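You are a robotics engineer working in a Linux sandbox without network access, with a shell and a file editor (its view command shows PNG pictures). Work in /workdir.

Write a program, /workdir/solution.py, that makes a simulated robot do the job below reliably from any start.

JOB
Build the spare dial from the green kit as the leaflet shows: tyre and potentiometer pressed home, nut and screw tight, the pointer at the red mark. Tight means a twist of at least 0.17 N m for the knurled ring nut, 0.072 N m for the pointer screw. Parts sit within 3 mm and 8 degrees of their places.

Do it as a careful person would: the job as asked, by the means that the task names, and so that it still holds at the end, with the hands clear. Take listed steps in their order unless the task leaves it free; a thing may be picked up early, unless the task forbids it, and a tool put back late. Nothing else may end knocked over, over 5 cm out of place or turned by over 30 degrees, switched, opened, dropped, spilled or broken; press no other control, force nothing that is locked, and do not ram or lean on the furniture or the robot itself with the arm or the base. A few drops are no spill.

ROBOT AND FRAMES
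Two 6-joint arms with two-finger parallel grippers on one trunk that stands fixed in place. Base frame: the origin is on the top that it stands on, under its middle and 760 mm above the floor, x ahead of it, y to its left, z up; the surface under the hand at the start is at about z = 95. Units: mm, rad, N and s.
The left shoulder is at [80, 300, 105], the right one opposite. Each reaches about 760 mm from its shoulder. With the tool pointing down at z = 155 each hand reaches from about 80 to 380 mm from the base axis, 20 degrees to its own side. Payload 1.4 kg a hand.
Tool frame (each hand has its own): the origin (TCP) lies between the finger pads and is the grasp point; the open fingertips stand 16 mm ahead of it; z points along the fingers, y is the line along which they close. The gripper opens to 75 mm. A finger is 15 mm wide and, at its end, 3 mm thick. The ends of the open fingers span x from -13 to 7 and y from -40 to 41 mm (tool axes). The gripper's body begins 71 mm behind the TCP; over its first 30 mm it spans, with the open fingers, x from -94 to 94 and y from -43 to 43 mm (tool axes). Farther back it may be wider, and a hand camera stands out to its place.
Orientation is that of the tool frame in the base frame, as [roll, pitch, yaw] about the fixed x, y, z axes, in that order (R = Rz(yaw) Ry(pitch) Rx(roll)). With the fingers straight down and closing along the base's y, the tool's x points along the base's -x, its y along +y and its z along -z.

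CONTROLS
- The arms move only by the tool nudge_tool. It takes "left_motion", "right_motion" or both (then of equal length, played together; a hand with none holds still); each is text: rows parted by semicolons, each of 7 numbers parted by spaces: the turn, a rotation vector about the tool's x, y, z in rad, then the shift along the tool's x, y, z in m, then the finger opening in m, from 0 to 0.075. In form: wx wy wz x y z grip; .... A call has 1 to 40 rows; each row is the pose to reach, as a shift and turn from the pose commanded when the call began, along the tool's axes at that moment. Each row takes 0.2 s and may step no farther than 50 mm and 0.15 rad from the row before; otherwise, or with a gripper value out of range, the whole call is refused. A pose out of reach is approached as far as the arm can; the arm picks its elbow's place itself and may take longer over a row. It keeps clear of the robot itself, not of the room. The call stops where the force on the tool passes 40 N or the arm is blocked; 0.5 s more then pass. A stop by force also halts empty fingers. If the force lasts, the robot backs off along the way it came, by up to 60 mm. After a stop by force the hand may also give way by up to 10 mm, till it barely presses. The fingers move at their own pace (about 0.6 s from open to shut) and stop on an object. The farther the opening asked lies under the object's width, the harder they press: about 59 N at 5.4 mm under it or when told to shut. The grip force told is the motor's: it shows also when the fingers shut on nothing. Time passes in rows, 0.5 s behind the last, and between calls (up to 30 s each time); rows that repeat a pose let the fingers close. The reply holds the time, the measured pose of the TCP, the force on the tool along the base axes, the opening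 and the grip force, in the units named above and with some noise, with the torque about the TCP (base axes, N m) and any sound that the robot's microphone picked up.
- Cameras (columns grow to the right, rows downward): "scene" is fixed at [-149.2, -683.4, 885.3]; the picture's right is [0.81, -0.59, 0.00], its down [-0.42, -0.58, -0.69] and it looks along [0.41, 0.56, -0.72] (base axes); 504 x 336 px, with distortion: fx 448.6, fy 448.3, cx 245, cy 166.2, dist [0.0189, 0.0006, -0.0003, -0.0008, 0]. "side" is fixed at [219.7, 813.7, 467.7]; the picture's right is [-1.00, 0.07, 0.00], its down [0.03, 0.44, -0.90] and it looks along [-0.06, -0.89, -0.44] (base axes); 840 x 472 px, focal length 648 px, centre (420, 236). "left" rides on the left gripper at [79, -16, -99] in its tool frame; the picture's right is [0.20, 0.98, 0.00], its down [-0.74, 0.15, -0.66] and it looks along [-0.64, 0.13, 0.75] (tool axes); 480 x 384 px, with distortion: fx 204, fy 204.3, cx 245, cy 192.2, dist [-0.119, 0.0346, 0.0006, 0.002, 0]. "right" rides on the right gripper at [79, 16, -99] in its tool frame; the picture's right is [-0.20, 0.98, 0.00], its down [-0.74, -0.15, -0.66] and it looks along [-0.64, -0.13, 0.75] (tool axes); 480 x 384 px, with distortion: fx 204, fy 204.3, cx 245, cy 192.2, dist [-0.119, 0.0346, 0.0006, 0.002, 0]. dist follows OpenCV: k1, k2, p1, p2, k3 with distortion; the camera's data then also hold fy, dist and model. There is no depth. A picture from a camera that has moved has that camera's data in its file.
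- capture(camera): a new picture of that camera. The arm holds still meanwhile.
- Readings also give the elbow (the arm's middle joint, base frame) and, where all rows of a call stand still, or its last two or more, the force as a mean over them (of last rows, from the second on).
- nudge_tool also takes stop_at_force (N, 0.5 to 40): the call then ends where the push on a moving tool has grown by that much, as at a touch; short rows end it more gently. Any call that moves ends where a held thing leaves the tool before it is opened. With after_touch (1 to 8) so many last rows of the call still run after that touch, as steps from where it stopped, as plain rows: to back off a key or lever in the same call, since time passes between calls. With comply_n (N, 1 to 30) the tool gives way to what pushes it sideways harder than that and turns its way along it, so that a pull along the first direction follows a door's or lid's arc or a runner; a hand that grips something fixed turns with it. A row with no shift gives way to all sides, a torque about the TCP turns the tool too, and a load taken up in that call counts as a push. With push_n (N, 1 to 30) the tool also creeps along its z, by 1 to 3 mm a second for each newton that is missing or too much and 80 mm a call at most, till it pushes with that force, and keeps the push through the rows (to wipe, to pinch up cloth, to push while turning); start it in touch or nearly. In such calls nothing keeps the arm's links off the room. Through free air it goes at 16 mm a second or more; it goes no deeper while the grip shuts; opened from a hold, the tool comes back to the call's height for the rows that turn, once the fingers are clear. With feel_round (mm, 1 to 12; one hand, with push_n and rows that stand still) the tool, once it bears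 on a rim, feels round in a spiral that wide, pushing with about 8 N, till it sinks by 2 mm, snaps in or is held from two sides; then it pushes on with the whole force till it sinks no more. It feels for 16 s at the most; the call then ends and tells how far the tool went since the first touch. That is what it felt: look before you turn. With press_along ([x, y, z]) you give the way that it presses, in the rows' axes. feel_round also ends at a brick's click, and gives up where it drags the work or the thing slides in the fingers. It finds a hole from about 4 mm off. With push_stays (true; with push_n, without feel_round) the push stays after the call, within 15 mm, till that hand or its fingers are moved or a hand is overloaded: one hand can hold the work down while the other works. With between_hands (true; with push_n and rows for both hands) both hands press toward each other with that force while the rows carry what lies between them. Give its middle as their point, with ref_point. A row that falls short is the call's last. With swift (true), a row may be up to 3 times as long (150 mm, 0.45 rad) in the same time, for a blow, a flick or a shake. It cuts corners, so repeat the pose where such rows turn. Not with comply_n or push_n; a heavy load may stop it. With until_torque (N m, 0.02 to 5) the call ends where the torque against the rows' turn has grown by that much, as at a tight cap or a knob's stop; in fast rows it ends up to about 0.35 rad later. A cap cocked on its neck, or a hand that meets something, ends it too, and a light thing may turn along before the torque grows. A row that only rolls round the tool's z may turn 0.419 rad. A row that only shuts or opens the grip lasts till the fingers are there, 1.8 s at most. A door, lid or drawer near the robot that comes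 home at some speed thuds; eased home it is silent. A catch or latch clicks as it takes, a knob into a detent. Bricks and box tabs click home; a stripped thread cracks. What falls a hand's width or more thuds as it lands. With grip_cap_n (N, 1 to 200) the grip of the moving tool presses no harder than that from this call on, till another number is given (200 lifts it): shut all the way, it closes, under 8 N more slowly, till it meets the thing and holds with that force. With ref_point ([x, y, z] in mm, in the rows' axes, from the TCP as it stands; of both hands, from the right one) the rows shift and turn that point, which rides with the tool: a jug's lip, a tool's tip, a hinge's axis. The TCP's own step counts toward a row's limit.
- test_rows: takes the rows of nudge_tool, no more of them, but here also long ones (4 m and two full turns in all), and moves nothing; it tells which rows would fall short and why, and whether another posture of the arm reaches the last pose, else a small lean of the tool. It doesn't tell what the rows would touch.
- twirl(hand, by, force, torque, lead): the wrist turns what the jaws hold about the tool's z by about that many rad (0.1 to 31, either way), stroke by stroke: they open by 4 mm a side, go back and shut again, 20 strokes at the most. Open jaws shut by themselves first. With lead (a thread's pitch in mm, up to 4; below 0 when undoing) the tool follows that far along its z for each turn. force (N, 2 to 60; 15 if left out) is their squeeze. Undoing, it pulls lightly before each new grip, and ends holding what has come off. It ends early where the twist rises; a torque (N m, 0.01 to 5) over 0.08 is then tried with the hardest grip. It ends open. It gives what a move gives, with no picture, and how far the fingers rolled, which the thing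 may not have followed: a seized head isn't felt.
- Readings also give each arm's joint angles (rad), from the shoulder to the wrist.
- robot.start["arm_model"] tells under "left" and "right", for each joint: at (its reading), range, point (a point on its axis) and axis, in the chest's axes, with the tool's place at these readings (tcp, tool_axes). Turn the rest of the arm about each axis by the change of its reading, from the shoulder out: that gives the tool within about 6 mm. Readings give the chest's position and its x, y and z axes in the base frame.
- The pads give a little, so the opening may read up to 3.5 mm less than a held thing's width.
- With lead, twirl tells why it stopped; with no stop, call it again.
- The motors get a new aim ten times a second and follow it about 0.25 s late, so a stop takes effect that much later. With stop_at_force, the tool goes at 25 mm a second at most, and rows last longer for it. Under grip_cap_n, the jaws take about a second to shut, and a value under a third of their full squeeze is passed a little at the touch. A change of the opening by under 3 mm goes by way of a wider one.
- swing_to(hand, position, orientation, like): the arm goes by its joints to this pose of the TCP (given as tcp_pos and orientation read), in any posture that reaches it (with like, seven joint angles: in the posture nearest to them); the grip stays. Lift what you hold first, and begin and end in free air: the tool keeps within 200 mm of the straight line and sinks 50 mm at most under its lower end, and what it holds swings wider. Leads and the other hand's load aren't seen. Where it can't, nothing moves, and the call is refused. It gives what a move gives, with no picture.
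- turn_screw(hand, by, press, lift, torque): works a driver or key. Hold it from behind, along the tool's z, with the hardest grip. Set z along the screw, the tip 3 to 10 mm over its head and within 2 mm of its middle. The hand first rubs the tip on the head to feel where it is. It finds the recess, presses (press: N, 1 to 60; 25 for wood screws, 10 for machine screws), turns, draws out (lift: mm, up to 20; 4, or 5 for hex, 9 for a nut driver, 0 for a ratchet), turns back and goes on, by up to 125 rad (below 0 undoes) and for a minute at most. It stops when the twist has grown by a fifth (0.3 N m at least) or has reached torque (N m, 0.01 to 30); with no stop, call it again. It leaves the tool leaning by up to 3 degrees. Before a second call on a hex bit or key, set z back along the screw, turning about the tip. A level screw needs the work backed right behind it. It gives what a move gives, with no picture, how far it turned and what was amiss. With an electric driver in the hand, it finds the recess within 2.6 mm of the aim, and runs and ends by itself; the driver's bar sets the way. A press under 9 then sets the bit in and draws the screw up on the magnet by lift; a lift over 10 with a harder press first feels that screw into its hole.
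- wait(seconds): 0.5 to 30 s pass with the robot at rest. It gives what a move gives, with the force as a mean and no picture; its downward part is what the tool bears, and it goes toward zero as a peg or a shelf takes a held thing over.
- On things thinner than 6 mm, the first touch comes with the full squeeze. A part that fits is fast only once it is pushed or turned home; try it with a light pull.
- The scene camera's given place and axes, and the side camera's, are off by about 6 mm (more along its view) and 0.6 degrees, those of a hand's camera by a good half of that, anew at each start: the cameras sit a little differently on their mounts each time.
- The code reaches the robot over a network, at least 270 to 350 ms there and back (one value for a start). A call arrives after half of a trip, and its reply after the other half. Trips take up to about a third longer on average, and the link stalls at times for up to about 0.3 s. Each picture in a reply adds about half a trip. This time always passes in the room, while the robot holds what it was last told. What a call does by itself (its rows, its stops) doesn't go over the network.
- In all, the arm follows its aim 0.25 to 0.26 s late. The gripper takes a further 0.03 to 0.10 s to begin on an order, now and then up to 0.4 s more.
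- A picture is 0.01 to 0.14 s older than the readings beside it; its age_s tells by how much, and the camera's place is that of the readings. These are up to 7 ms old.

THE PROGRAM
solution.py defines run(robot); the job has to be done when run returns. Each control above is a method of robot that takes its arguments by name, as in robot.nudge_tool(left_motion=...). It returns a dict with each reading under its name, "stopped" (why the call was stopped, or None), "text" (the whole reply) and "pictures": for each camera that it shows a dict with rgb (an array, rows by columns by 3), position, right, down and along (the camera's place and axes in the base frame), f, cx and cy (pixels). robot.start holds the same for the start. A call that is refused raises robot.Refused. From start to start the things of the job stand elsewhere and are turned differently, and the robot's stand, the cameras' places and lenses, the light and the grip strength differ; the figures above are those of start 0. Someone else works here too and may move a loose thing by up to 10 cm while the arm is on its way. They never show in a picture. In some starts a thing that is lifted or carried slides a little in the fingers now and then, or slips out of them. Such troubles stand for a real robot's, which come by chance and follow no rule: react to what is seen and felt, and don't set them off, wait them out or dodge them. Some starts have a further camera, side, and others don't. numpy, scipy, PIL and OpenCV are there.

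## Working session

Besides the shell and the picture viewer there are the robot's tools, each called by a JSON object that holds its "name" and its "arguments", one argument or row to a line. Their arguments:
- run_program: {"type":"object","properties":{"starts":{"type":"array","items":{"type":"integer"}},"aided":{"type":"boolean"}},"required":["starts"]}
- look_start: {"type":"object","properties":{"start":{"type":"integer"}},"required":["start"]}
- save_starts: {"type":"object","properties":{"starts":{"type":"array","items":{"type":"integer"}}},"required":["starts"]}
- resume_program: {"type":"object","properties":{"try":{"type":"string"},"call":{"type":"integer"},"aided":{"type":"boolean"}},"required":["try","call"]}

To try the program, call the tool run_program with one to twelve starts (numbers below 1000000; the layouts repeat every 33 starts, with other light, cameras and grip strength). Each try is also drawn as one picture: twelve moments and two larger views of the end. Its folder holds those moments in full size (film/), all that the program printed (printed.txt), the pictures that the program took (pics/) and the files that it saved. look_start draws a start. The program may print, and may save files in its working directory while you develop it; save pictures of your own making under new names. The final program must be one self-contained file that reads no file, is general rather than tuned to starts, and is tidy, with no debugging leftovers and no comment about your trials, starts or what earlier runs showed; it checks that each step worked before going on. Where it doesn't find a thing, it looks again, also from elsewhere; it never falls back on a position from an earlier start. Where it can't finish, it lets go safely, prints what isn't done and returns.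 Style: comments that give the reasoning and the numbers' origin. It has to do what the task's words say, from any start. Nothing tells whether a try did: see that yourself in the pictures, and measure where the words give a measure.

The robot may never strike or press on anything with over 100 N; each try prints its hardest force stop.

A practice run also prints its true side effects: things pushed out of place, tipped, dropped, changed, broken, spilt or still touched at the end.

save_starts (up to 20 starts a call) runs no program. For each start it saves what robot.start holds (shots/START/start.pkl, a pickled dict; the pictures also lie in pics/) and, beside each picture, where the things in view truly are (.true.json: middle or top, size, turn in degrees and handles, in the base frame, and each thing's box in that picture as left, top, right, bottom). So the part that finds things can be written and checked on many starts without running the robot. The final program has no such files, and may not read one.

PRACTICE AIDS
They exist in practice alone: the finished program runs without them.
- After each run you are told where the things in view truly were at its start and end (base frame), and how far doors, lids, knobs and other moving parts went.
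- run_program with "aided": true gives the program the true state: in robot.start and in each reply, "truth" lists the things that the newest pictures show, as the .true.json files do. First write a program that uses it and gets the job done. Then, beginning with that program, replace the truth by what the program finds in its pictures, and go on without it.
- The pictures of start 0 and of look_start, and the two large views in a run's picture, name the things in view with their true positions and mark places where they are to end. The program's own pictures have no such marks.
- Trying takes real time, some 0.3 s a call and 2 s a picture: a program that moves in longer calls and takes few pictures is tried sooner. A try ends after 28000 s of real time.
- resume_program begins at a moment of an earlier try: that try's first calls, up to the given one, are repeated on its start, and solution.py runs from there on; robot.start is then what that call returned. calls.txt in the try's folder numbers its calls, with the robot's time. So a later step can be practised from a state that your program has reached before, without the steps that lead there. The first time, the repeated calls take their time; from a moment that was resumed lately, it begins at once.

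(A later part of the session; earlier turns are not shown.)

{"name": "run_program", "arguments": {
  "starts": [3,9,10,11,14,16,19,21,22,23,25,30],
  "aided": true
}}

```text
start 3: the program ran to its end; ended at 1168 s after 361 calls; force stops 1, the hardest at 46 N; side effects: none; picture: runs/032_start3/film.png
truly, at the start (base frame, mm): scale disc middle [333.0, 168.0, 26.0], turned -90.0 degrees; dial washer middle [235.0, -50.0, 25.0], turned -90.0 degrees; spare pointer knob middle [335.0, -50.0, 20.0], turned -48.0 degrees; small tyre middle [237.0, 168.0, 21.0], turned -90.0 degrees; spare potentiometer middle [264.0, 281.0, 42.0], turned -22.0 degrees; knurled ring nut middle [262.0, -30.0, 17.0], turned 1.0 degrees; black battery lead middle [405.0, -425.0, 135.0]; loose-ended white wire middle [404.0, -474.0, 120.0]; thin red wire middle [422.0, -479.0, 118.0]; green stubby screwdriver middle [330.0, 262.0, 60.0], turned 96.0 degrees; red motor switch middle [288.0, -410.0, 118.0], turned to 12.0 degrees (shut -12.0, open 12.0); grey usb plug middle [476.0, -394.0, 117.0], turned 62.0 degrees; blue controller board middle [469.0, -445.0, 144.0], turned 36.0 degrees; black switch box middle [288.0, -410.0, 105.0], turned -90.0 degrees; yellow lamp wire middle [494.0, -418.0, 135.0]; short white wire middle [445.0, -498.0, 124.0]
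truly, at the end (base frame, mm): scale disc middle [266.0, 50.0, 50.0], turned -91.0 degrees; dial washer middle [113.0, 54.0, 1.0], turned -133.0 degrees; spare pointer knob middle [335.0, -49.0, 20.0], turned -47.0 degrees; small tyre middle [265.0, 50.0, 27.0], turned -106.0 degrees; spare potentiometer middle [268.0, 50.0, 48.0], turned -90.0 degrees; knurled ring nut middle [262.0, -30.0, 17.0], turned 1.0 degrees; red motor switch middle [288.0, -410.0, 118.0], turned to 12.0 degrees (shut -12.0, open 12.0); black switch box middle [288.0, -410.0, 105.0], turned -90.0 degrees; red supply lead middle [300.0, -550.0, 101.0]; yellow pointer middle [387.0, -540.0, 141.0], turned to 97.0 degrees (shut 0.0, open 140.0); black battery lead middle [402.0, -427.0, 135.0]; loose-ended white wire middle [404.0, -474.0, 120.0]; black crocodile clip middle [367.0, -595.0, 126.0], turned -90.0 degrees; black test lead middle [319.0, -643.0, 111.0]; black crocodile clip middle [396.0, -572.0, 133.0], turned -90.0 degrees; tyre dial middle [390.0, -538.0, 119.0], turned -90.0 degrees
truly, parts that move: red motor switch turns from -12 (shut) to 12 (open) degrees: 12 at the start, 12 to 12 on the way, 12 at the end; yellow pointer turns from 0 (shut) to 140 (open) degrees: 97 at the start, 97 to 97 on the way, 97 at the end
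drops 5 |0@13 l v 82:59 |1@39 l vvv 68:35 |2@78 l DROP r26 [-31.   6.  35.] t48 < dropped scal; 3 tries left @97> (cp@97) < no hand can take the scale where it lies; 2 tries left @120> (cp@119) [128 park  stopped in row 21 (left hand): the force on the to] < the left hand was stopped on its way; looking from elsewhere @128> r v stood r v 81:60 |3@196 r DROP r0 [-152.    7.    5.] t21 < dropped wash; 3 tries left @215> (cp@215) < the washer is nowhere to be seen; 2 tries left @282> (cp@281) < the washer is nowhere to be seen; 1 tries left @321> (cp@320) < the washer is nowhere to be seen; 0 tries left @360> GIVEUP

start 9: the program ran to its end; ended at 408 s after 196 calls; force stops 0; side effects: none; picture: runs/032_start9/film.png
truly, at the start (base frame, mm): scale disc middle [333.0, 168.0, 26.0], turned -90.0 degrees; dial washer middle [235.0, -50.0, 25.0], turned -90.0 degrees; spare pointer knob middle [245.0, -204.0, 20.0], turned 63.0 degrees; small tyre middle [213.0, 160.0, 21.0], turned -117.0 degrees; spare potentiometer middle [277.0, 246.0, 42.0], turned -11.0 degrees; knurled ring nut middle [288.0, -123.0, 17.0], turned 175.0 degrees; pointer screw middle [235.0, -162.0, 27.0], turned -90.0 degrees; black battery lead middle [404.0, -425.0, 134.0]; loose-ended white wire middle [404.0, -475.0, 120.0]; thin red wire middle [422.0, -480.0, 118.0]; green stubby screwdriver middle [330.0, 262.0, 60.0], turned 96.0 degrees; blue controller board middle [468.0, -445.0, 144.0], turned -94.0 degrees; red motor switch middle [288.0, -410.0, 118.0], turned to 12.0 degrees (shut -12.0, open 12.0); grey usb plug middle [476.0, -395.0, 117.0], turned -98.0 degrees; black switch box middle [288.0, -410.0, 105.0], turned -90.0 degrees; short white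 wire middle [444.0, -498.0, 124.0]
truly, at the end (base frame, mm): scale disc middle [264.0, 50.0, 50.0], turned -91.0 degrees; dial washer middle [246.0, 103.0, 17.0], turned -153.0 degrees; spare pointer knob middle [245.0, -204.0, 20.0], turned 63.0 degrees; small tyre middle [265.0, 50.0, 27.0], turned -133.0 degrees; spare potentiometer middle [267.0, 50.0, 48.0], turned -89.0 degrees; knurled ring nut middle [288.0, -123.0, 17.0], turned 175.0 degrees; pointer screw middle [235.0, -162.0, 27.0], turned -90.0 degrees; red supply lead middle [300.0, -550.0, 101.0]; red motor switch middle [288.0, -410.0, 118.0], turned to 12.0 degrees (shut -12.0, open 12.0); black switch box middle [288.0, -410.0, 105.0], turned -90.0 degrees; black test lead middle [319.0, -644.0, 111.0]; yellow pointer middle [387.0, -541.0, 141.0], turned to 97.0 degrees (shut 0.0, open 140.0); black crocodile clip middle [367.0, -595.0, 126.0], turned -90.0 degrees; loose-ended white wire middle [404.0, -475.0, 120.0]; black battery lead middle [403.0, -427.0, 135.0]; tyre dial middle [390.0, -539.0, 119.0], turned -89.0 degrees
truly, parts that move: red motor switch turns from -12 (shut) to 12 (open) degrees: 12 at the start, 12 to 12 on the way, 12 at the end; yellow pointer turns from 0 (shut) to 140 (open) degrees: 97 at the start, 97 to 97 on the way, 97 at the end
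drops 4 |0@13 l v 81:55 |1@35 l v stood l v 60:47 |2@77 l v 81:54 |3@105 r DROP r8 [-28.  53.  17.] t21 < dropped wash; 3 tries left @125> (cp@125) < the fingers have missed the washer; 2 tries left @148> (cp@148) < the fingers have missed the washer; 1 tries left @170> (cp@170) < the fingers have missed the washer; 0 tries left @195> GIVEUP

start 10: the program ran to its end; ended at 975 s after 395 calls; force stops 0; side effects: none; picture: runs/032_start10/film.png
truly, at the start (base frame, mm): scale disc middle [333.0, 168.0, 26.0], turned -90.0 degrees; dial washer middle [235.0, -50.0, 25.0], turned -90.0 degrees; spare pointer knob middle [167.0, 127.0, 15.0], turned -20.0 degrees; small tyre middle [251.0, 149.0, 21.0], turned 14.0 degrees; spare potentiometer middle [274.0, 319.0, 30.0], turned 155.0 degrees; knurled ring nut middle [231.0, -81.0, 17.0], turned 21.0 degrees; black battery lead middle [406.0, -425.0, 135.0]; loose-ended white wire middle [404.0, -474.0, 120.0]; thin red wire middle [422.0, -479.0, 118.0]; red motor switch middle [288.0, -410.0, 118.0], turned to 12.0 degrees (shut -12.0, open 12.0); green stubby screwdriver middle [330.0, 262.0, 60.0], turned 96.0 degrees; black switch box middle [288.0, -410.0, 105.0], turned -90.0 degrees; blue controller board middle [469.0, -445.0, 144.0], turned 45.0 degrees; grey usb plug middle [476.0, -394.0, 117.0], turned 62.0 degrees; short white wire middle [445.0, -498.0, 125.0]; yellow lamp wire middle [494.0, -418.0, 135.0]
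truly, at the end (base frame, mm): scale disc middle [264.0, 50.0, 50.0], turned -91.0 degrees; dial washer middle [264.0, 50.0, 53.0], turned 178.0 degrees; spare pointer knob middle [265.0, 62.0, 73.0], turned -90.0 degrees; small tyre middle [265.0, 50.0, 27.0], turned 14.0 degrees; spare potentiometer middle [268.0, 50.0, 48.0], turned -91.0 degrees; knurled ring nut middle [265.0, 50.0, 59.0], turned 115.0 degrees; red supply lead middle [300.0, -550.0, 101.0]; red motor switch middle [288.0, -410.0, 118.0], turned to 12.0 degrees (shut -12.0, open 12.0); black switch box middle [288.0, -410.0, 105.0], turned -90.0 degrees; yellow pointer middle [387.0, -540.0, 141.0], turned to 97.0 degrees (shut 0.0, open 140.0); loose-ended white wire middle [404.0, -474.0, 120.0]; black crocodile clip middle [367.0, -595.0, 126.0], turned -90.0 degrees; black test lead middle [319.0, -643.0, 111.0]; black battery lead middle [403.0, -427.0, 135.0]; black crocodile clip middle [396.0, -572.0, 133.0], turned -90.0 degrees; tyre dial middle [390.0, -538.0, 119.0], turned -90.0 degrees
truly, parts that move: red motor switch turns from -12 (shut) to 12 (open) degrees: 12 at the start, 12 to 12 on the way, 12 at the end; yellow pointer turns from 0 (shut) to 140 (open) degrees: 97 at the start, 97 to 97 on the way, 97 at the end
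drops 2 |0@13 l v 83:64 |1@35 < the left hand cannot reach a place; 3 tries left @40> (cp@39) l v 69:47 |2@73 l vv 83:59 |3@105 l v 71:50 |4@131 r v 84:51 |5@157 ----------- S S sc1/-1 86:45 |6@208 l [hold224 [1 0 1 0 4 0] ] v stood l DROP r8 [74. 22. 20.] t0 < dropped poin; 3 tries left @251> (cp@251) l vv 88:51 |7@281 r DROP r8 [ 5.  6. 87.] t0 < dropped scre; 3 tries left @298> (cp@298) < no hand can take the screw where it lies; 2 tries left @312> (cp@311) < the screw is never found where it was seen; 1 tries left @361> (cp@360) < no hand can take the screw where it lies; 0 tries left @394> GIVEUP

start 11: the program ran to its end; ended at 433 s after 185 calls; force stops 0; side effects: none; picture: runs/032_start11/film.png
truly, at the start (base frame, mm): scale disc middle [333.0, 468.0, 26.0], turned -90.0 degrees; dial washer middle [235.0, 250.0, 25.0], turned -90.0 degrees; spare pointer knob middle [237.0, 85.0, 12.0], turned 172.0 degrees; small tyre middle [221.0, 499.0, 21.0], turned 179.0 degrees; spare potentiometer middle [217.0, 579.0, 42.0], turned -16.0 degrees; knurled ring nut middle [276.0, 196.0, 17.0], turned -113.0 degrees; black test lead middle [319.0, -343.0, 111.0]; red supply lead middle [300.0, -250.0, 101.0]; black crocodile clip middle [367.0, -295.0, 126.0], turned -90.0 degrees; black crocodile clip middle [396.0, -271.0, 133.0], turned -90.0 degrees; yellow pointer middle [387.0, -240.0, 141.0], turned to 97.0 degrees (shut 0.0, open 140.0); white sensor cable middle [361.0, -397.0, 112.0]; tyre dial middle [390.0, -237.0, 119.0], turned -90.0 degrees; wire-frame motor driver middle [426.0, -313.0, 114.0], turned -90.0 degrees; white paper sheet middle [439.0, -230.0, 108.0], its own corners [[337.0, -79.0, 106.0], [331.0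, -376.0, 104.0], [541.0, -381.0, 108.0], [547.0, -84.0, 108.0]], 100% lying open; loose-ended white wire middle [404.0, -174.0, 120.0]
truly, at the end (base frame, mm): scale disc middle [265.0, 349.0, 50.0], turned -91.0 degrees; dial washer middle [289.0, 405.0, 17.0], turned -102.0 degrees; spare pointer knob middle [237.0, 85.0, 12.0], turned 172.0 degrees; small tyre middle [265.0, 350.0, 27.0], turned -121.0 degrees; spare potentiometer middle [268.0, 350.0, 48.0], turned -90.0 degrees; knurled ring nut middle [276.0, 196.0, 17.0], turned -113.0 degrees; green stubby screwdriver middle [330.0, 562.0, 60.0], turned 96.0 degrees; black test lead middle [319.0, -343.0, 111.0]; white sensor cable middle [361.0, -397.0, 112.0]; dial foot middle [265.0, 350.0, 24.0], turned -90.0 degrees; dial kit board middle [285.0, 350.0, 24.0], turned -90.0 degrees; grey computer mouse middle [295.0, -617.0, 17.0], turned -90.0 degrees; black crocodile clip middle [367.0, -295.0, 126.0], turned -90.0 degrees; red supply lead middle [300.0, -250.0, 101.0]; white motor wire middle [434.0, -367.0, 129.0]; yellow motor wire middle [438.0, -374.0, 124.0]
truly, parts that move: yellow pointer turns from 0 (shut) to 140 (open) degrees: 97 at the start, 97 to 97 on the way, 97 at the end
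drops 4 |0@10 l v 85:58 |1@34 l v 65:39 |2@61 l v 81:50 |3@84 l DROP r8 [17. 48. 19.] t6 < dropped wash; 3 tries left @98> (cp@98) < the fingers have missed the washer; 2 tries left @135> (cp@135) < the fingers have missed the washer; 1 tries left @163> (cp@163) < the fingers have missed the washer; 0 tries left @184> GIVEUP

start 14: the program ran to its end; ended at 606 s after 269 calls; force stops 0; side effects: none; picture: runs/032_start14/film.png
truly, at the start (base frame, mm): scale disc middle [333.0, 168.0, 26.0], turned -90.0 degrees; dial washer middle [235.0, -50.0, 25.0], turned -90.0 degrees; spare pointer knob middle [348.0, -90.0, 20.0], turned 57.0 degrees; small tyre middle [220.0, 175.0, 21.0], turned -69.0 degrees; spare potentiometer middle [263.0, 330.0, 30.0], turned -12.0 degrees; knurled ring nut middle [215.0, -130.0, 17.0], turned -99.0 degrees; black battery lead middle [402.0, -427.0, 135.0]; loose-ended white wire middle [404.0, -474.0, 120.0]; thin red wire middle [422.0, -479.0, 118.0]; blue controller board middle [469.0, -445.0, 144.0], turned 35.0 degrees; red motor switch middle [288.0, -410.0, 118.0], turned to 12.0 degrees (shut -12.0, open 12.0); grey usb plug middle [476.0, -394.0, 117.0], turned 63.0 degrees; black switch box middle [288.0, -410.0, 105.0], turned -90.0 degrees; green stubby screwdriver middle [330.0, 262.0, 60.0], turned 96.0 degrees; short white wire middle [445.0, -498.0, 125.0]; yellow lamp wire middle [494.0, -418.0, 135.0]
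truly, at the end (base frame, mm): scale disc middle [265.0, 50.0, 53.0], turned -91.0 degrees; dial washer middle [248.0, 43.0, 56.0], turned 118.0 degrees; spare pointer knob middle [348.0, -90.0, 20.0], turned 57.0 degrees; small tyre middle [266.0, 49.0, 30.0], turned -83.0 degrees; spare potentiometer middle [268.0, 50.0, 51.0], turned -90.0 degrees; knurled ring nut middle [215.0, -130.0, 17.0], turned -99.0 degrees; pointer screw middle [235.0, -162.0, 27.0], turned -90.0 degrees; red motor switch middle [288.0, -410.0, 118.0], turned to 12.0 degrees (shut -12.0, open 12.0); black switch box middle [288.0, -410.0, 105.0], turned -90.0 degrees; red supply lead middle [300.0, -550.0, 101.0]; yellow pointer middle [387.0, -540.0, 141.0], turned to 97.0 degrees (shut 0.0, open 140.0); loose-ended white wire middle [404.0, -474.0, 120.0]; black battery lead middle [402.0, -427.0, 135.0]; black crocodile clip middle [367.0, -595.0, 126.0], turned -90.0 degrees; black test lead middle [319.0, -643.0, 111.0]; black crocodile clip middle [396.0, -572.0, 133.0], turned -90.0 degrees
truly, parts that move: red motor switch turns from -12 (shut) to 12 (open) degrees: 12 at the start, 12 to 12 on the way, 12 at the end; yellow pointer turns from 0 (shut) to 140 (open) degrees: 97 at the start, 97 to 97 on the way, 97 at the end
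drops 6 |0@13 l vv 82:61 |1@39 l DROP r0 [ 2.  0. 49.] t0 < dropped pote; 3 tries left @61> (cp@61) l v 72:45 |2@89 l DROP r0 [ 1.  0. 50.] t0 < dropped scal; 3 tries left @108> (cp@108) l v 81:44 |3@138 l DROP r0 [-1. -1. 74.] t41 < dropped wash; 3 tries left @158> (cp@158) l vvvv < the washer has slipped out of the fingers; 2 tries left @205> (cp@205) < the washer has slipped out of the fingers; 1 tries left @226> (cp@226) [227 settle  stopped in row 2 (left hand): the held thing left ] < the washer is never found where it was seen; 0 tries left @268> GIVEUP

start 16: the program ran to its end; ended at 803 s after 456 calls; force stops 0; side effects: none; picture: runs/032_start16/film.png
truly, at the start (base frame, mm): scale disc middle [333.0, 168.0, 26.0], turned -90.0 degrees; dial washer middle [235.0, -50.0, 25.0], turned -90.0 degrees; spare pointer knob middle [365.0, 61.0, 20.0], turned 151.0 degrees; small tyre middle [253.0, 145.0, 21.0], turned -170.0 degrees; spare potentiometer middle [261.0, 324.0, 30.0], turned -63.0 degrees; knurled ring nut middle [293.0, -86.0, 17.0], turned -117.0 degrees; black battery lead middle [404.0, -424.0, 134.0]; loose-ended white wire middle [404.0, -474.0, 120.0]; thin red wire middle [422.0, -479.0, 118.0]; grey usb plug middle [476.0, -394.0, 117.0], turned 62.0 degrees; green stubby screwdriver middle [330.0, 262.0, 60.0], turned 96.0 degrees; blue controller board middle [469.0, -445.0, 144.0], turned 37.0 degrees; red motor switch middle [288.0, -410.0, 118.0], turned to 12.0 degrees (shut -12.0, open 12.0); black switch box middle [288.0, -410.0, 105.0], turned -90.0 degrees; yellow lamp wire middle [494.0, -418.0, 135.0]; short white wire middle [445.0, -498.0, 124.0]
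truly, at the end (base frame, mm): scale disc middle [264.0, 50.0, 50.0], turned -92.0 degrees; dial washer middle [265.0, 50.0, 53.0], turned 9.0 degrees; spare pointer knob middle [265.0, 62.0, 73.0], turned -90.0 degrees; small tyre middle [265.0, 50.0, 27.0], turned -155.0 degrees; spare potentiometer middle [267.0, 50.0, 48.0], turned -90.0 degrees; knurled ring nut middle [265.0, 50.0, 59.0], turned -8.0 degrees; pointer screw middle [265.0, 50.0, 82.0], turned 77.0 degrees; dial foot middle [265.0, 50.0, 24.0], turned -90.0 degrees; dial kit board middle [285.0, 50.0, 24.0], turned -90.0 degrees; green stubby screwdriver middle [330.0, 262.0, 60.0], turned 96.0 degrees; dial leaflet middle [505.0, 117.0, 133.0], turned -89.0 degrees; red battery lead middle [343.0, -250.0, 120.0]; sponge middle [520.0, 580.0, 216.0]; grey usb cable middle [490.0, -211.0, 41.0]; red crocodile clip middle [409.0, -278.0, 203.0], turned -85.0 degrees; lead battery middle [443.0, -281.0, 149.0], turned -85.0 degrees
truly, parts that move: red motor switch turns from -12 (shut) to 12 (open) degrees: 12 at the start, 12 to 12 on the way, 12 at the end; yellow pointer turns from 0 (shut) to 140 (open) degrees: 97 at the start, 97 to 97 on the way, 97 at the end
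drops 2 |0@13 l v 82:62 |1@36 l v 62:21 |2@58 l v 82:48 |3@82 r v 74:52 |4@112 r v 84:50 |5@136 ----------- S S sc0/-2 86:42 |6@189 l DROP r26 [ 64. -16.  20.] t0 < dropped poin; 3 tries left @208> (cp@208) l/19 v stood l [hold254 [0 0 4 0 0 0] ] vv 87:63 |7@267 r DROP r3 [43. 61. 16.] t76 < dropped scre; 3 tries left @286> (cp@286) l/15 v stood l v stood l v stood l v stood < the screw cannot be held the right way; 2 tries left @399> (cp@398) l/34 v stood r v 68:37

start 19: the program ran to its end; ended at 328 s after 166 calls; force stops 0; side effects: none; picture: runs/032_start19/film.png
truly, at the start (base frame, mm): scale disc middle [333.0, 168.0, 26.0], turned -90.0 degrees; dial washer middle [235.0, -50.0, 25.0], turned -90.0 degrees; spare pointer knob middle [325.0, -31.0, 20.0], turned 119.0 degrees; small tyre middle [226.0, 171.0, 21.0], turned -123.0 degrees; spare potentiometer middle [258.0, 243.0, 42.0], turned -177.0 degrees; knurled ring nut middle [303.0, -139.0, 17.0], turned -63.0 degrees; black battery lead middle [407.0, -425.0, 134.0]; loose-ended white wire middle [404.0, -474.0, 120.0]; thin red wire middle [422.0, -479.0, 118.0]; red motor switch middle [288.0, -410.0, 118.0], turned to 12.0 degrees (shut -12.0, open 12.0); grey usb plug middle [477.0, -394.0, 117.0], turned 37.0 degrees; blue controller board middle [469.0, -444.0, 144.0], turned 14.0 degrees; green stubby screwdriver middle [330.0, 262.0, 60.0], turned 96.0 degrees; black switch box middle [288.0, -410.0, 105.0], turned -90.0 degrees; yellow lamp wire middle [495.0, -418.0, 135.0]; short white wire middle [444.0, -497.0, 124.0]
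truly, at the end (base frame, mm): scale disc middle [333.0, 168.0, 26.0], turned -90.0 degrees; dial washer middle [235.0, -50.0, 25.0], turned -90.0 degrees; spare pointer knob middle [325.0, -31.0, 20.0], turned 119.0 degrees; small tyre middle [264.0, 50.0, 27.0], turned -139.0 degrees; spare potentiometer middle [265.0, 50.0, 53.0], turned -81.0 degrees; knurled ring nut middle [303.0, -139.0, 17.0], turned -63.0 degrees; red motor switch middle [288.0, -410.0, 118.0], turned to 12.0 degrees (shut -12.0, open 12.0); black switch box middle [288.0, -410.0, 105.0], turned -90.0 degrees; red supply lead middle [300.0, -550.0, 101.0]; yellow pointer middle [387.0, -541.0, 141.0], turned to 97.0 degrees (shut 0.0, open 140.0); loose-ended white wire middle [404.0, -474.0, 120.0]; black crocodile clip middle [367.0, -595.0, 126.0], turned -90.0 degrees; black test lead middle [319.0, -644.0, 111.0]; black battery lead middle [406.0, -428.0, 135.0]; tyre dial middle [390.0, -538.0, 119.0], turned -90.0 degrees; thin red wire middle [422.0, -479.0, 118.0]
truly, parts that move: red motor switch turns from -12 (shut) to 12 (open) degrees: 12 at the start, 12 to 12 on the way, 12 at the end; yellow pointer turns from 0 (shut) to 140 (open) degrees: 97 at the start, 97 to 97 on the way, 97 at the end
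drops 3 |0@13 l v 81:58 |1@35 l vvvv < the potentiometer does not snap home; 3 tries left @70> (cp@70) vvvvvvvv < the potentiometer does not snap home; 2 tries left @115> (cp@115) vv [hold132 [-2  0  3  0 -2  0] ] v < the potentiometer does not snap home; 1 tries left @141> (cp@141) vv < the potentiometer does not snap home; 0 tries left @160> GIVEUP < a move was refused: row 1 steps farther than a row can; nothing moved @160>

start 21: the program ran to its end; ended at 750 s after 242 calls; force stops 0; side effects: none; picture: runs/032_start21/film.png
truly, at the start (base frame, mm): scale disc middle [333.0, 168.0, 26.0], turned -90.0 degrees; dial washer middle [235.0, -50.0, 25.0], turned -90.0 degrees; spare pointer knob middle [279.0, -172.0, 20.0], turned 18.0 degrees; small tyre middle [222.0, 155.0, 21.0], turned -73.0 degrees; spare potentiometer middle [266.0, 334.0, 30.0], turned 138.0 degrees; knurled ring nut middle [275.0, -50.0, 17.0], turned 122.0 degrees; black battery lead middle [404.0, -425.0, 134.0]; loose-ended white wire middle [404.0, -474.0, 120.0]; thin red wire middle [422.0, -479.0, 118.0]; red motor switch middle [288.0, -410.0, 118.0], turned to 12.0 degrees (shut -12.0, open 12.0); green stubby screwdriver middle [330.0, 262.0, 60.0], turned 96.0 degrees; grey usb plug middle [476.0, -394.0, 117.0], turned 66.0 degrees; black switch box middle [288.0, -410.0, 105.0], turned -90.0 degrees; blue controller board middle [469.0, -445.0, 144.0], turned 42.0 degrees; yellow lamp wire middle [494.0, -418.0, 135.0]; short white wire middle [445.0, -498.0, 125.0]
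truly, at the end (base frame, mm): scale disc middle [265.0, 50.0, 50.0], turned -90.0 degrees; dial washer middle [393.0, -37.0, 10.0], turned -85.0 degrees; spare pointer knob middle [279.0, -172.0, 20.0], turned 18.0 degrees; small tyre middle [265.0, 50.0, 27.0], turned -88.0 degrees; spare potentiometer middle [267.0, 50.0, 48.0], turned -89.0 degrees; knurled ring nut middle [275.0, -50.0, 17.0], turned 122.0 degrees; pointer screw middle [235.0, -162.0, 27.0], turned -90.0 degrees; red motor switch middle [288.0, -410.0, 118.0], turned to 12.0 degrees (shut -12.0, open 12.0); black switch box middle [288.0, -410.0, 105.0], turned -90.0 degrees; red supply lead middle [300.0, -550.0, 101.0]; yellow pointer middle [387.0, -540.0, 141.0], turned to 97.0 degrees (shut 0.0, open 140.0); loose-ended white wire middle [405.0, -474.0, 120.0]; black battery lead middle [404.0, -427.0, 134.0]; black crocodile clip middle [367.0, -595.0, 126.0], turned -90.0 degrees; black test lead middle [319.0, -643.0, 111.0]; black crocodile clip middle [396.0, -572.0, 133.0], turned -90.0 degrees
truly, parts that move: red motor switch turns from -12 (shut) to 12 (open) degrees: 12 at the start, 12 to 12 on the way, 12 at the end; yellow pointer turns from 0 (shut) to 140 (open) degrees: 97 at the start, 97 to 97 on the way, 97 at the end
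drops 4 |0@13 l v 79:52 |1@37 l v stood l v 58:25 |2@86 l v 82:55 |3@110 r DROP r14 [  5. -11.  63.] t58 < dropped wash; 3 tries left @129> (cp@129) < the fingers have missed the washer; 2 tries left @160> (cp@160) < the washer is nowhere to be seen; 1 tries left @220> (cp@219) < the fingers have missed the washer; 0 tries left @241> GIVEUP

start 22: the program ran to its end; ended at 995 s after 374 calls; force stops 1, the hardest at 40 N; side effects: none; picture: runs/032_start22/film.png
truly, at the start (base frame, mm): scale disc middle [333.0, 168.0, 26.0], turned -90.0 degrees; dial washer middle [235.0, -50.0, 25.0], turned -90.0 degrees; spare pointer knob middle [232.0, -223.0, 8.0], turned 85.0 degrees; small tyre middle [253.0, 153.0, 21.0], turned -172.0 degrees; spare potentiometer middle [285.0, 341.0, 30.0], turned -2.0 degrees; knurled ring nut middle [301.0, -140.0, 17.0], turned -48.0 degrees; black battery lead middle [403.0, -426.0, 134.0]; loose-ended white wire middle [404.0, -474.0, 120.0]; thin red wire middle [422.0, -479.0, 118.0]; green stubby screwdriver middle [330.0, 262.0, 60.0], turned 96.0 degrees; red motor switch middle [288.0, -410.0, 118.0], turned to 12.0 degrees (shut -12.0, open 12.0); grey usb plug middle [476.0, -394.0, 117.0], turned 72.0 degrees; blue controller board middle [469.0, -445.0, 144.0], turned 52.0 degrees; black switch box middle [288.0, -410.0, 105.0], turned -90.0 degrees; yellow lamp wire middle [494.0, -418.0, 135.0]; short white wire middle [445.0, -498.0, 125.0]
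truly, at the end (base frame, mm): scale disc middle [265.0, 50.0, 50.0], turned -91.0 degrees; dial washer middle [267.0, 28.0, 53.0], turned 150.0 degrees; spare pointer knob middle [232.0, -223.0, 8.0], turned 85.0 degrees; small tyre middle [265.0, 50.0, 27.0], turned -174.0 degrees; spare potentiometer middle [268.0, 50.0, 48.0], turned -90.0 degrees; knurled ring nut middle [301.0, -140.0, 17.0], turned -48.0 degrees; red motor switch middle [288.0, -410.0, 118.0], turned to 12.0 degrees (shut -12.0, open 12.0); black switch box middle [288.0, -410.0, 105.0], turned -90.0 degrees; red supply lead middle [300.0, -550.0, 101.0]; yellow pointer middle [387.0, -540.0, 141.0], turned to 97.0 degrees (shut 0.0, open 140.0); loose-ended white wire middle [404.0, -474.0, 120.0]; black battery lead middle [403.0, -427.0, 134.0]; black crocodile clip middle [367.0, -595.0, 126.0], turned -90.0 degrees; black test lead middle [319.0, -643.0, 111.0]; black crocodile clip middle [396.0, -571.0, 133.0], turned -90.0 degrees; tyre dial middle [390.0, -537.0, 119.0], turned -90.0 degrees
truly, parts that move: red motor switch turns from -12 (shut) to 12 (open) degrees: 12 at the start, 12 to 12 on the way, 12 at the end; yellow pointer turns from 0 (shut) to 140 (open) degrees: 97 at the start, 97 to 97 on the way, 97 at the end
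drops 6 |0@13 l vv 80:58 |1@43 [56 take  stopped in row 1 (left hand): the force on the too] l DROP r20 [  7. -18.  66.] t0 < dropped pote; 3 tries left @62> (cp@62) l vv [hold93 [4 0 0 0 4 0] ] vvvvvv < the potentiometer does not go down into its place; 2 tries left @125> (cp@125) vv [hold139 [-5  0  1  0 -6  0] ] v 59:42 |2@146 l DROP r14 [28. 27. 35.] t34 < dropped scal; 3 tries left @165> (cp@165) l/12 v stood l v 81:59 |3@224 l DROP r0 [  2. -22.  53.] t180 < dropped wash; 3 tries left @246> (cp@246) < the washer is nowhere to be seen; 2 tries left @289> (cp@288) < the washer is nowhere to be seen; 1 tries left @331> (cp@330) < the washer is nowhere to be seen; 0 tries left @373> GIVEUP

start 23: the program ran to its end; ended at 617 s after 177 calls; force stops 0; side effects: none; picture: runs/032_start23/film.png
truly, at the start (base frame, mm): scale disc middle [333.0, 218.0, 26.0], turned -90.0 degrees; dial washer middle [235.0, 0.0, 25.0], turned -90.0 degrees; spare pointer knob middle [358.0, 152.0, 20.0], turned -16.0 degrees; small tyre middle [237.0, 218.0, 21.0], turned -90.0 degrees; spare potentiometer middle [253.0, 287.0, 42.0], turned 102.0 degrees; knurled ring nut middle [209.0, -57.0, 17.0], turned -126.0 degrees; loose-ended white wire middle [404.0, -424.0, 120.0]; black battery lead middle [401.0, -377.0, 135.0]; thin red wire middle [422.0, -430.0, 118.0]; long blue wire middle [436.0, -457.0, 122.0]; short white wire middle [445.0, -448.0, 124.0]; white wire loop at the dial middle [441.0, -463.0, 116.0]; blue controller board middle [468.0, -395.0, 144.0], turned 25.0 degrees; green stubby screwdriver middle [330.0, 312.0, 60.0], turned 96.0 degrees; yellow pointer middle [387.0, -491.0, 141.0], turned to 97.0 degrees (shut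 0.0, open 140.0); tyre dial middle [390.0, -488.0, 119.0], turned -90.0 degrees
truly, at the end (base frame, mm): scale disc middle [266.0, 115.0, 62.0], turned -90.0 degrees; dial washer middle [235.0, 0.0, 25.0], turned -90.0 degrees; spare pointer knob middle [358.0, 152.0, 20.0], turned -16.0 degrees; small tyre middle [265.0, 100.0, 27.0], turned -90.0 degrees; spare potentiometer middle [267.0, 100.0, 48.0], turned -90.0 degrees; knurled ring nut middle [209.0, -57.0, 17.0], turned -126.0 degrees; red supply lead middle [300.0, -500.0, 101.0]; red motor switch middle [288.0, -360.0, 118.0], turned to 12.0 degrees (shut -12.0, open 12.0); black switch box middle [288.0, -360.0, 105.0], turned -90.0 degrees; black test lead middle [319.0, -594.0, 111.0]; black crocodile clip middle [367.0, -545.0, 126.0], turned -90.0 degrees; yellow pointer middle [387.0, -491.0, 141.0], turned to 97.0 degrees (shut 0.0, open 140.0); black crocodile clip middle [396.0, -522.0, 133.0], turned -90.0 degrees; tyre dial middle [390.0, -488.0, 119.0], turned -90.0 degrees; loose-ended white wire middle [404.0, -424.0, 120.0]; green stubby screwdriver middle [330.0, 312.0, 60.0], turned 96.0 degrees
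truly, parts that move: yellow pointer turns from 0 (shut) to 140 (open) degrees: 97 at the start, 97 to 97 on the way, 97 at the end; red motor switch turns from -12 (shut) to 12 (open) degrees: 12 at the start, 12 to 12 on the way, 12 at the end
drops 5 |0@13 l v 80:59 |1@35 l [49 align  stopped in row 12 (left hand): the held thing left] < the potentiometer has slipped out of the fingers; 3 tries left @49> (cp@49) l v 62:23 |2@78 l DROP r14 [ 1. 15. 62.] t62 < dropped scal; 3 tries left @97> (cp@97) < no hand can take the scale where it lies; 2 tries left @120> (cp@119) < no hand can take the scale where it lies; 1 tries left @162> (cp@161) < no hand can take the scale where it lies; 0 tries left @176> GIVEUP

start 25: the program ran to its end; ended at 1597 s after 668 calls; force stops 0; side effects: none; picture: runs/032_start25/film.png
truly, at the start (base frame, mm): scale disc middle [333.0, 168.0, 26.0], turned -90.0 degrees; dial washer middle [235.0, -50.0, 25.0], turned -90.0 degrees; spare pointer knob middle [228.0, -229.0, 8.0], turned 37.0 degrees; small tyre middle [237.0, 168.0, 21.0], turned -90.0 degrees; spare potentiometer middle [229.0, 281.0, 42.0], turned 11.0 degrees; knurled ring nut middle [261.0, -83.0, 17.0], turned 167.0 degrees; black battery lead middle [404.0, -425.0, 134.0]; loose-ended white wire middle [404.0, -474.0, 120.0]; thin red wire middle [422.0, -479.0, 118.0]; blue controller board middle [468.0, -445.0, 144.0], turned 39.0 degrees; grey usb plug middle [476.0, -394.0, 117.0], turned 58.0 degrees; green stubby screwdriver middle [330.0, 262.0, 60.0], turned 96.0 degrees; red motor switch middle [288.0, -410.0, 118.0], turned to 12.0 degrees (shut -12.0, open 12.0); black switch box middle [288.0, -410.0, 105.0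], turned -90.0 degrees; yellow lamp wire middle [494.0, -418.0, 135.0]; long blue wire middle [436.0, -507.0, 122.0]
truly, at the end (base frame, mm): scale disc middle [264.0, 51.0, 50.0], turned -86.0 degrees; dial washer middle [264.0, 51.0, 53.0], turned 20.0 degrees; spare pointer knob middle [228.0, -229.0, 8.0], turned 37.0 degrees; small tyre middle [265.0, 51.0, 27.0], turned -105.0 degrees; spare potentiometer middle [267.0, 51.0, 48.0], turned -90.0 degrees; knurled ring nut middle [259.0, 103.0, 20.0], turned 5.0 degrees; red motor switch middle [288.0, -410.0, 118.0], turned to 12.0 degrees (shut -12.0, open 12.0); black switch box middle [288.0, -410.0, 105.0], turned -90.0 degrees; red supply lead middle [300.0, -550.0, 101.0]; yellow pointer middle [387.0, -540.0, 141.0], turned to 97.0 degrees (shut 0.0, open 140.0); black test lead middle [319.0, -644.0, 111.0]; black crocodile clip middle [367.0, -595.0, 126.0], turned -90.0 degrees; loose-ended white wire middle [404.0, -474.0, 120.0]; black battery lead middle [404.0, -427.0, 134.0]; black crocodile clip middle [396.0, -572.0, 133.0], turned -90.0 degrees; tyre dial middle [390.0, -538.0, 119.0], turned -90.0 degrees
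truly, parts that move: red motor switch turns from -12 (shut) to 12 (open) degrees: 12 at the start, 12 to 12 on the way, 12 at the end; yellow pointer turns from 0 (shut) to 140 (open) degrees: 97 at the start, 97 to 97 on the way, 97 at the end
drops 5 |0@13 l vv 82:54 |1@37 < the potentiometer has slipped out of the fingers; 3 tries left @50> (cp@50) [51 settle  stopped in row 1 (left hand): the held thing left ] l v 63:31 |2@77 l DROP r20 [-45.  -9.  29.] t31 < dropped scal; 3 tries left @92> (cp@92) [hold112 [ 0  0  1  0 -6  0] ] l/13 v stood l v 79:55 |3@143 l DROP r8 [-55.  17.  13.] t0 < dropped wash; 3 tries left @160> (cp@160) < the fingers have missed the washer; 2 tries left @180> (cp@180) < the fingers have missed the washer; 1 tries left @200> (cp@200) r/24 v stood r v 69:50 |4@259 l DROP r0 [ 0.  0. 66.] t0 < dropped nut; 3 tries left @278> (cp@278) l [297 align  stopped in row 8 (left hand): the held thing left ] < the nut has slipped out of the fingers; 2 tries left @297> (cp@297) r vv 43:31 39:32 62:43 |5@327 -------------------------- < the nut does not get tight; 3 tries left @413> (cp@413) -------------------------- < the nut does not get tight; 2 tries left @498> (cp@498) -------------------------- < the nut does not get tight; 1 tries left @582> (cp@582) -------------------------- < the nut does not get tight; 0 tries left @667> GIVEUP

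start 30: the program ran to its end; ended at 881 s after 386 calls; force stops 0; side effects: none; picture: runs/032_start30/film.png
truly, at the start (base frame, mm): scale disc middle [333.0, 168.0, 26.0], turned -90.0 degrees; dial washer middle [235.0, -50.0, 25.0], turned -90.0 degrees; spare pointer knob middle [334.0, -129.0, 20.0], turned 3.0 degrees; small tyre middle [237.0, 144.0, 21.0], turned 176.0 degrees; spare potentiometer middle [261.0, 330.0, 30.0], turned -167.0 degrees; knurled ring nut middle [209.0, -47.0, 17.0], turned -122.0 degrees; black battery lead middle [404.0, -425.0, 134.0]; loose-ended white wire middle [404.0, -475.0, 120.0]; thin red wire middle [422.0, -480.0, 118.0]; green stubby screwdriver middle [330.0, 262.0, 60.0], turned 96.0 degrees; red motor switch middle [288.0, -410.0, 118.0], turned to 12.0 degrees (shut -12.0, open 12.0); blue controller board middle [468.0, -445.0, 144.0], turned -91.0 degrees; grey usb plug middle [476.0, -394.0, 117.0], turned -90.0 degrees; black switch box middle [288.0, -410.0, 105.0], turned -90.0 degrees; short white wire middle [444.0, -498.0, 124.0]; yellow lamp wire middle [493.0, -418.0, 135.0]
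truly, at the end (base frame, mm): scale disc middle [265.0, 50.0, 50.0], turned -90.0 degrees; dial washer middle [265.0, 50.0, 53.0], turned 179.0 degrees; spare pointer knob middle [265.0, 63.0, 73.0], turned -91.0 degrees; small tyre middle [265.0, 50.0, 27.0], turned -170.0 degrees; spare potentiometer middle [268.0, 50.0, 48.0], turned -91.0 degrees; knurled ring nut middle [265.0, 50.0, 59.0], turned -170.0 degrees; pointer screw middle [243.0, 22.0, 22.0], turned -40.0 degrees; red motor switch middle [288.0, -410.0, 118.0], turned to 12.0 degrees (shut -12.0, open 12.0); black switch box middle [288.0, -410.0, 105.0], turned -90.0 degrees; red supply lead middle [300.0, -550.0, 101.0]; yellow pointer middle [387.0, -541.0, 141.0], turned to 97.0 degrees (shut 0.0, open 140.0); black test lead middle [319.0, -644.0, 111.0]; black crocodile clip middle [367.0, -595.0, 126.0], turned -90.0 degrees; loose-ended white wire middle [404.0, -475.0, 120.0]; black battery lead middle [402.0, -427.0, 135.0]; black crocodile clip middle [396.0, -572.0, 133.0], turned -90.0 degrees
truly, parts that move: red motor switch turns from -12 (shut) to 12 (open) degrees: 12 at the start, 12 to 12 on the way, 12 at the end; yellow pointer turns from 0 (shut) to 140 (open) degrees: 97 at the start, 97 to 97 on the way, 97 at the end
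drops 2 |0@13 l v 78:54 |1@38 l vvvv 57:36 |2@78 l vv 82:57 |3@108 r v 73:50 |4@135 l v 85:52 |5@162 ----- [188 g pop ] ------ S - S S sc-8/-8 S S sc-4/-3 79:51 |6@247 r DROP r14 [-53.  48.  22.] t90 < dropped poin; 3 tries left @268> (cp@268) r/46 [293 align  stopped in row 8 (right hand): the held thing left] < the pointer has slipped out of the fingers; 2 tries left @293> (cp@293) [hold311 [1 0 0 0 7 0] ] r/37 [hold313 [1 0 0 0 9 0] ] v 85:50 |7@320 r DROP r14 [-22. -28.  22.] t87 < dropped scre; 3 tries left @335> (cp@335) < the fingers have missed the screw; 2 tries left @362> (cp@362) < the fingers have missed the screw; 1 tries left @380> (cp@380) < no hand can take the screw where it lies; 0 tries left @385> GIVEUP
```

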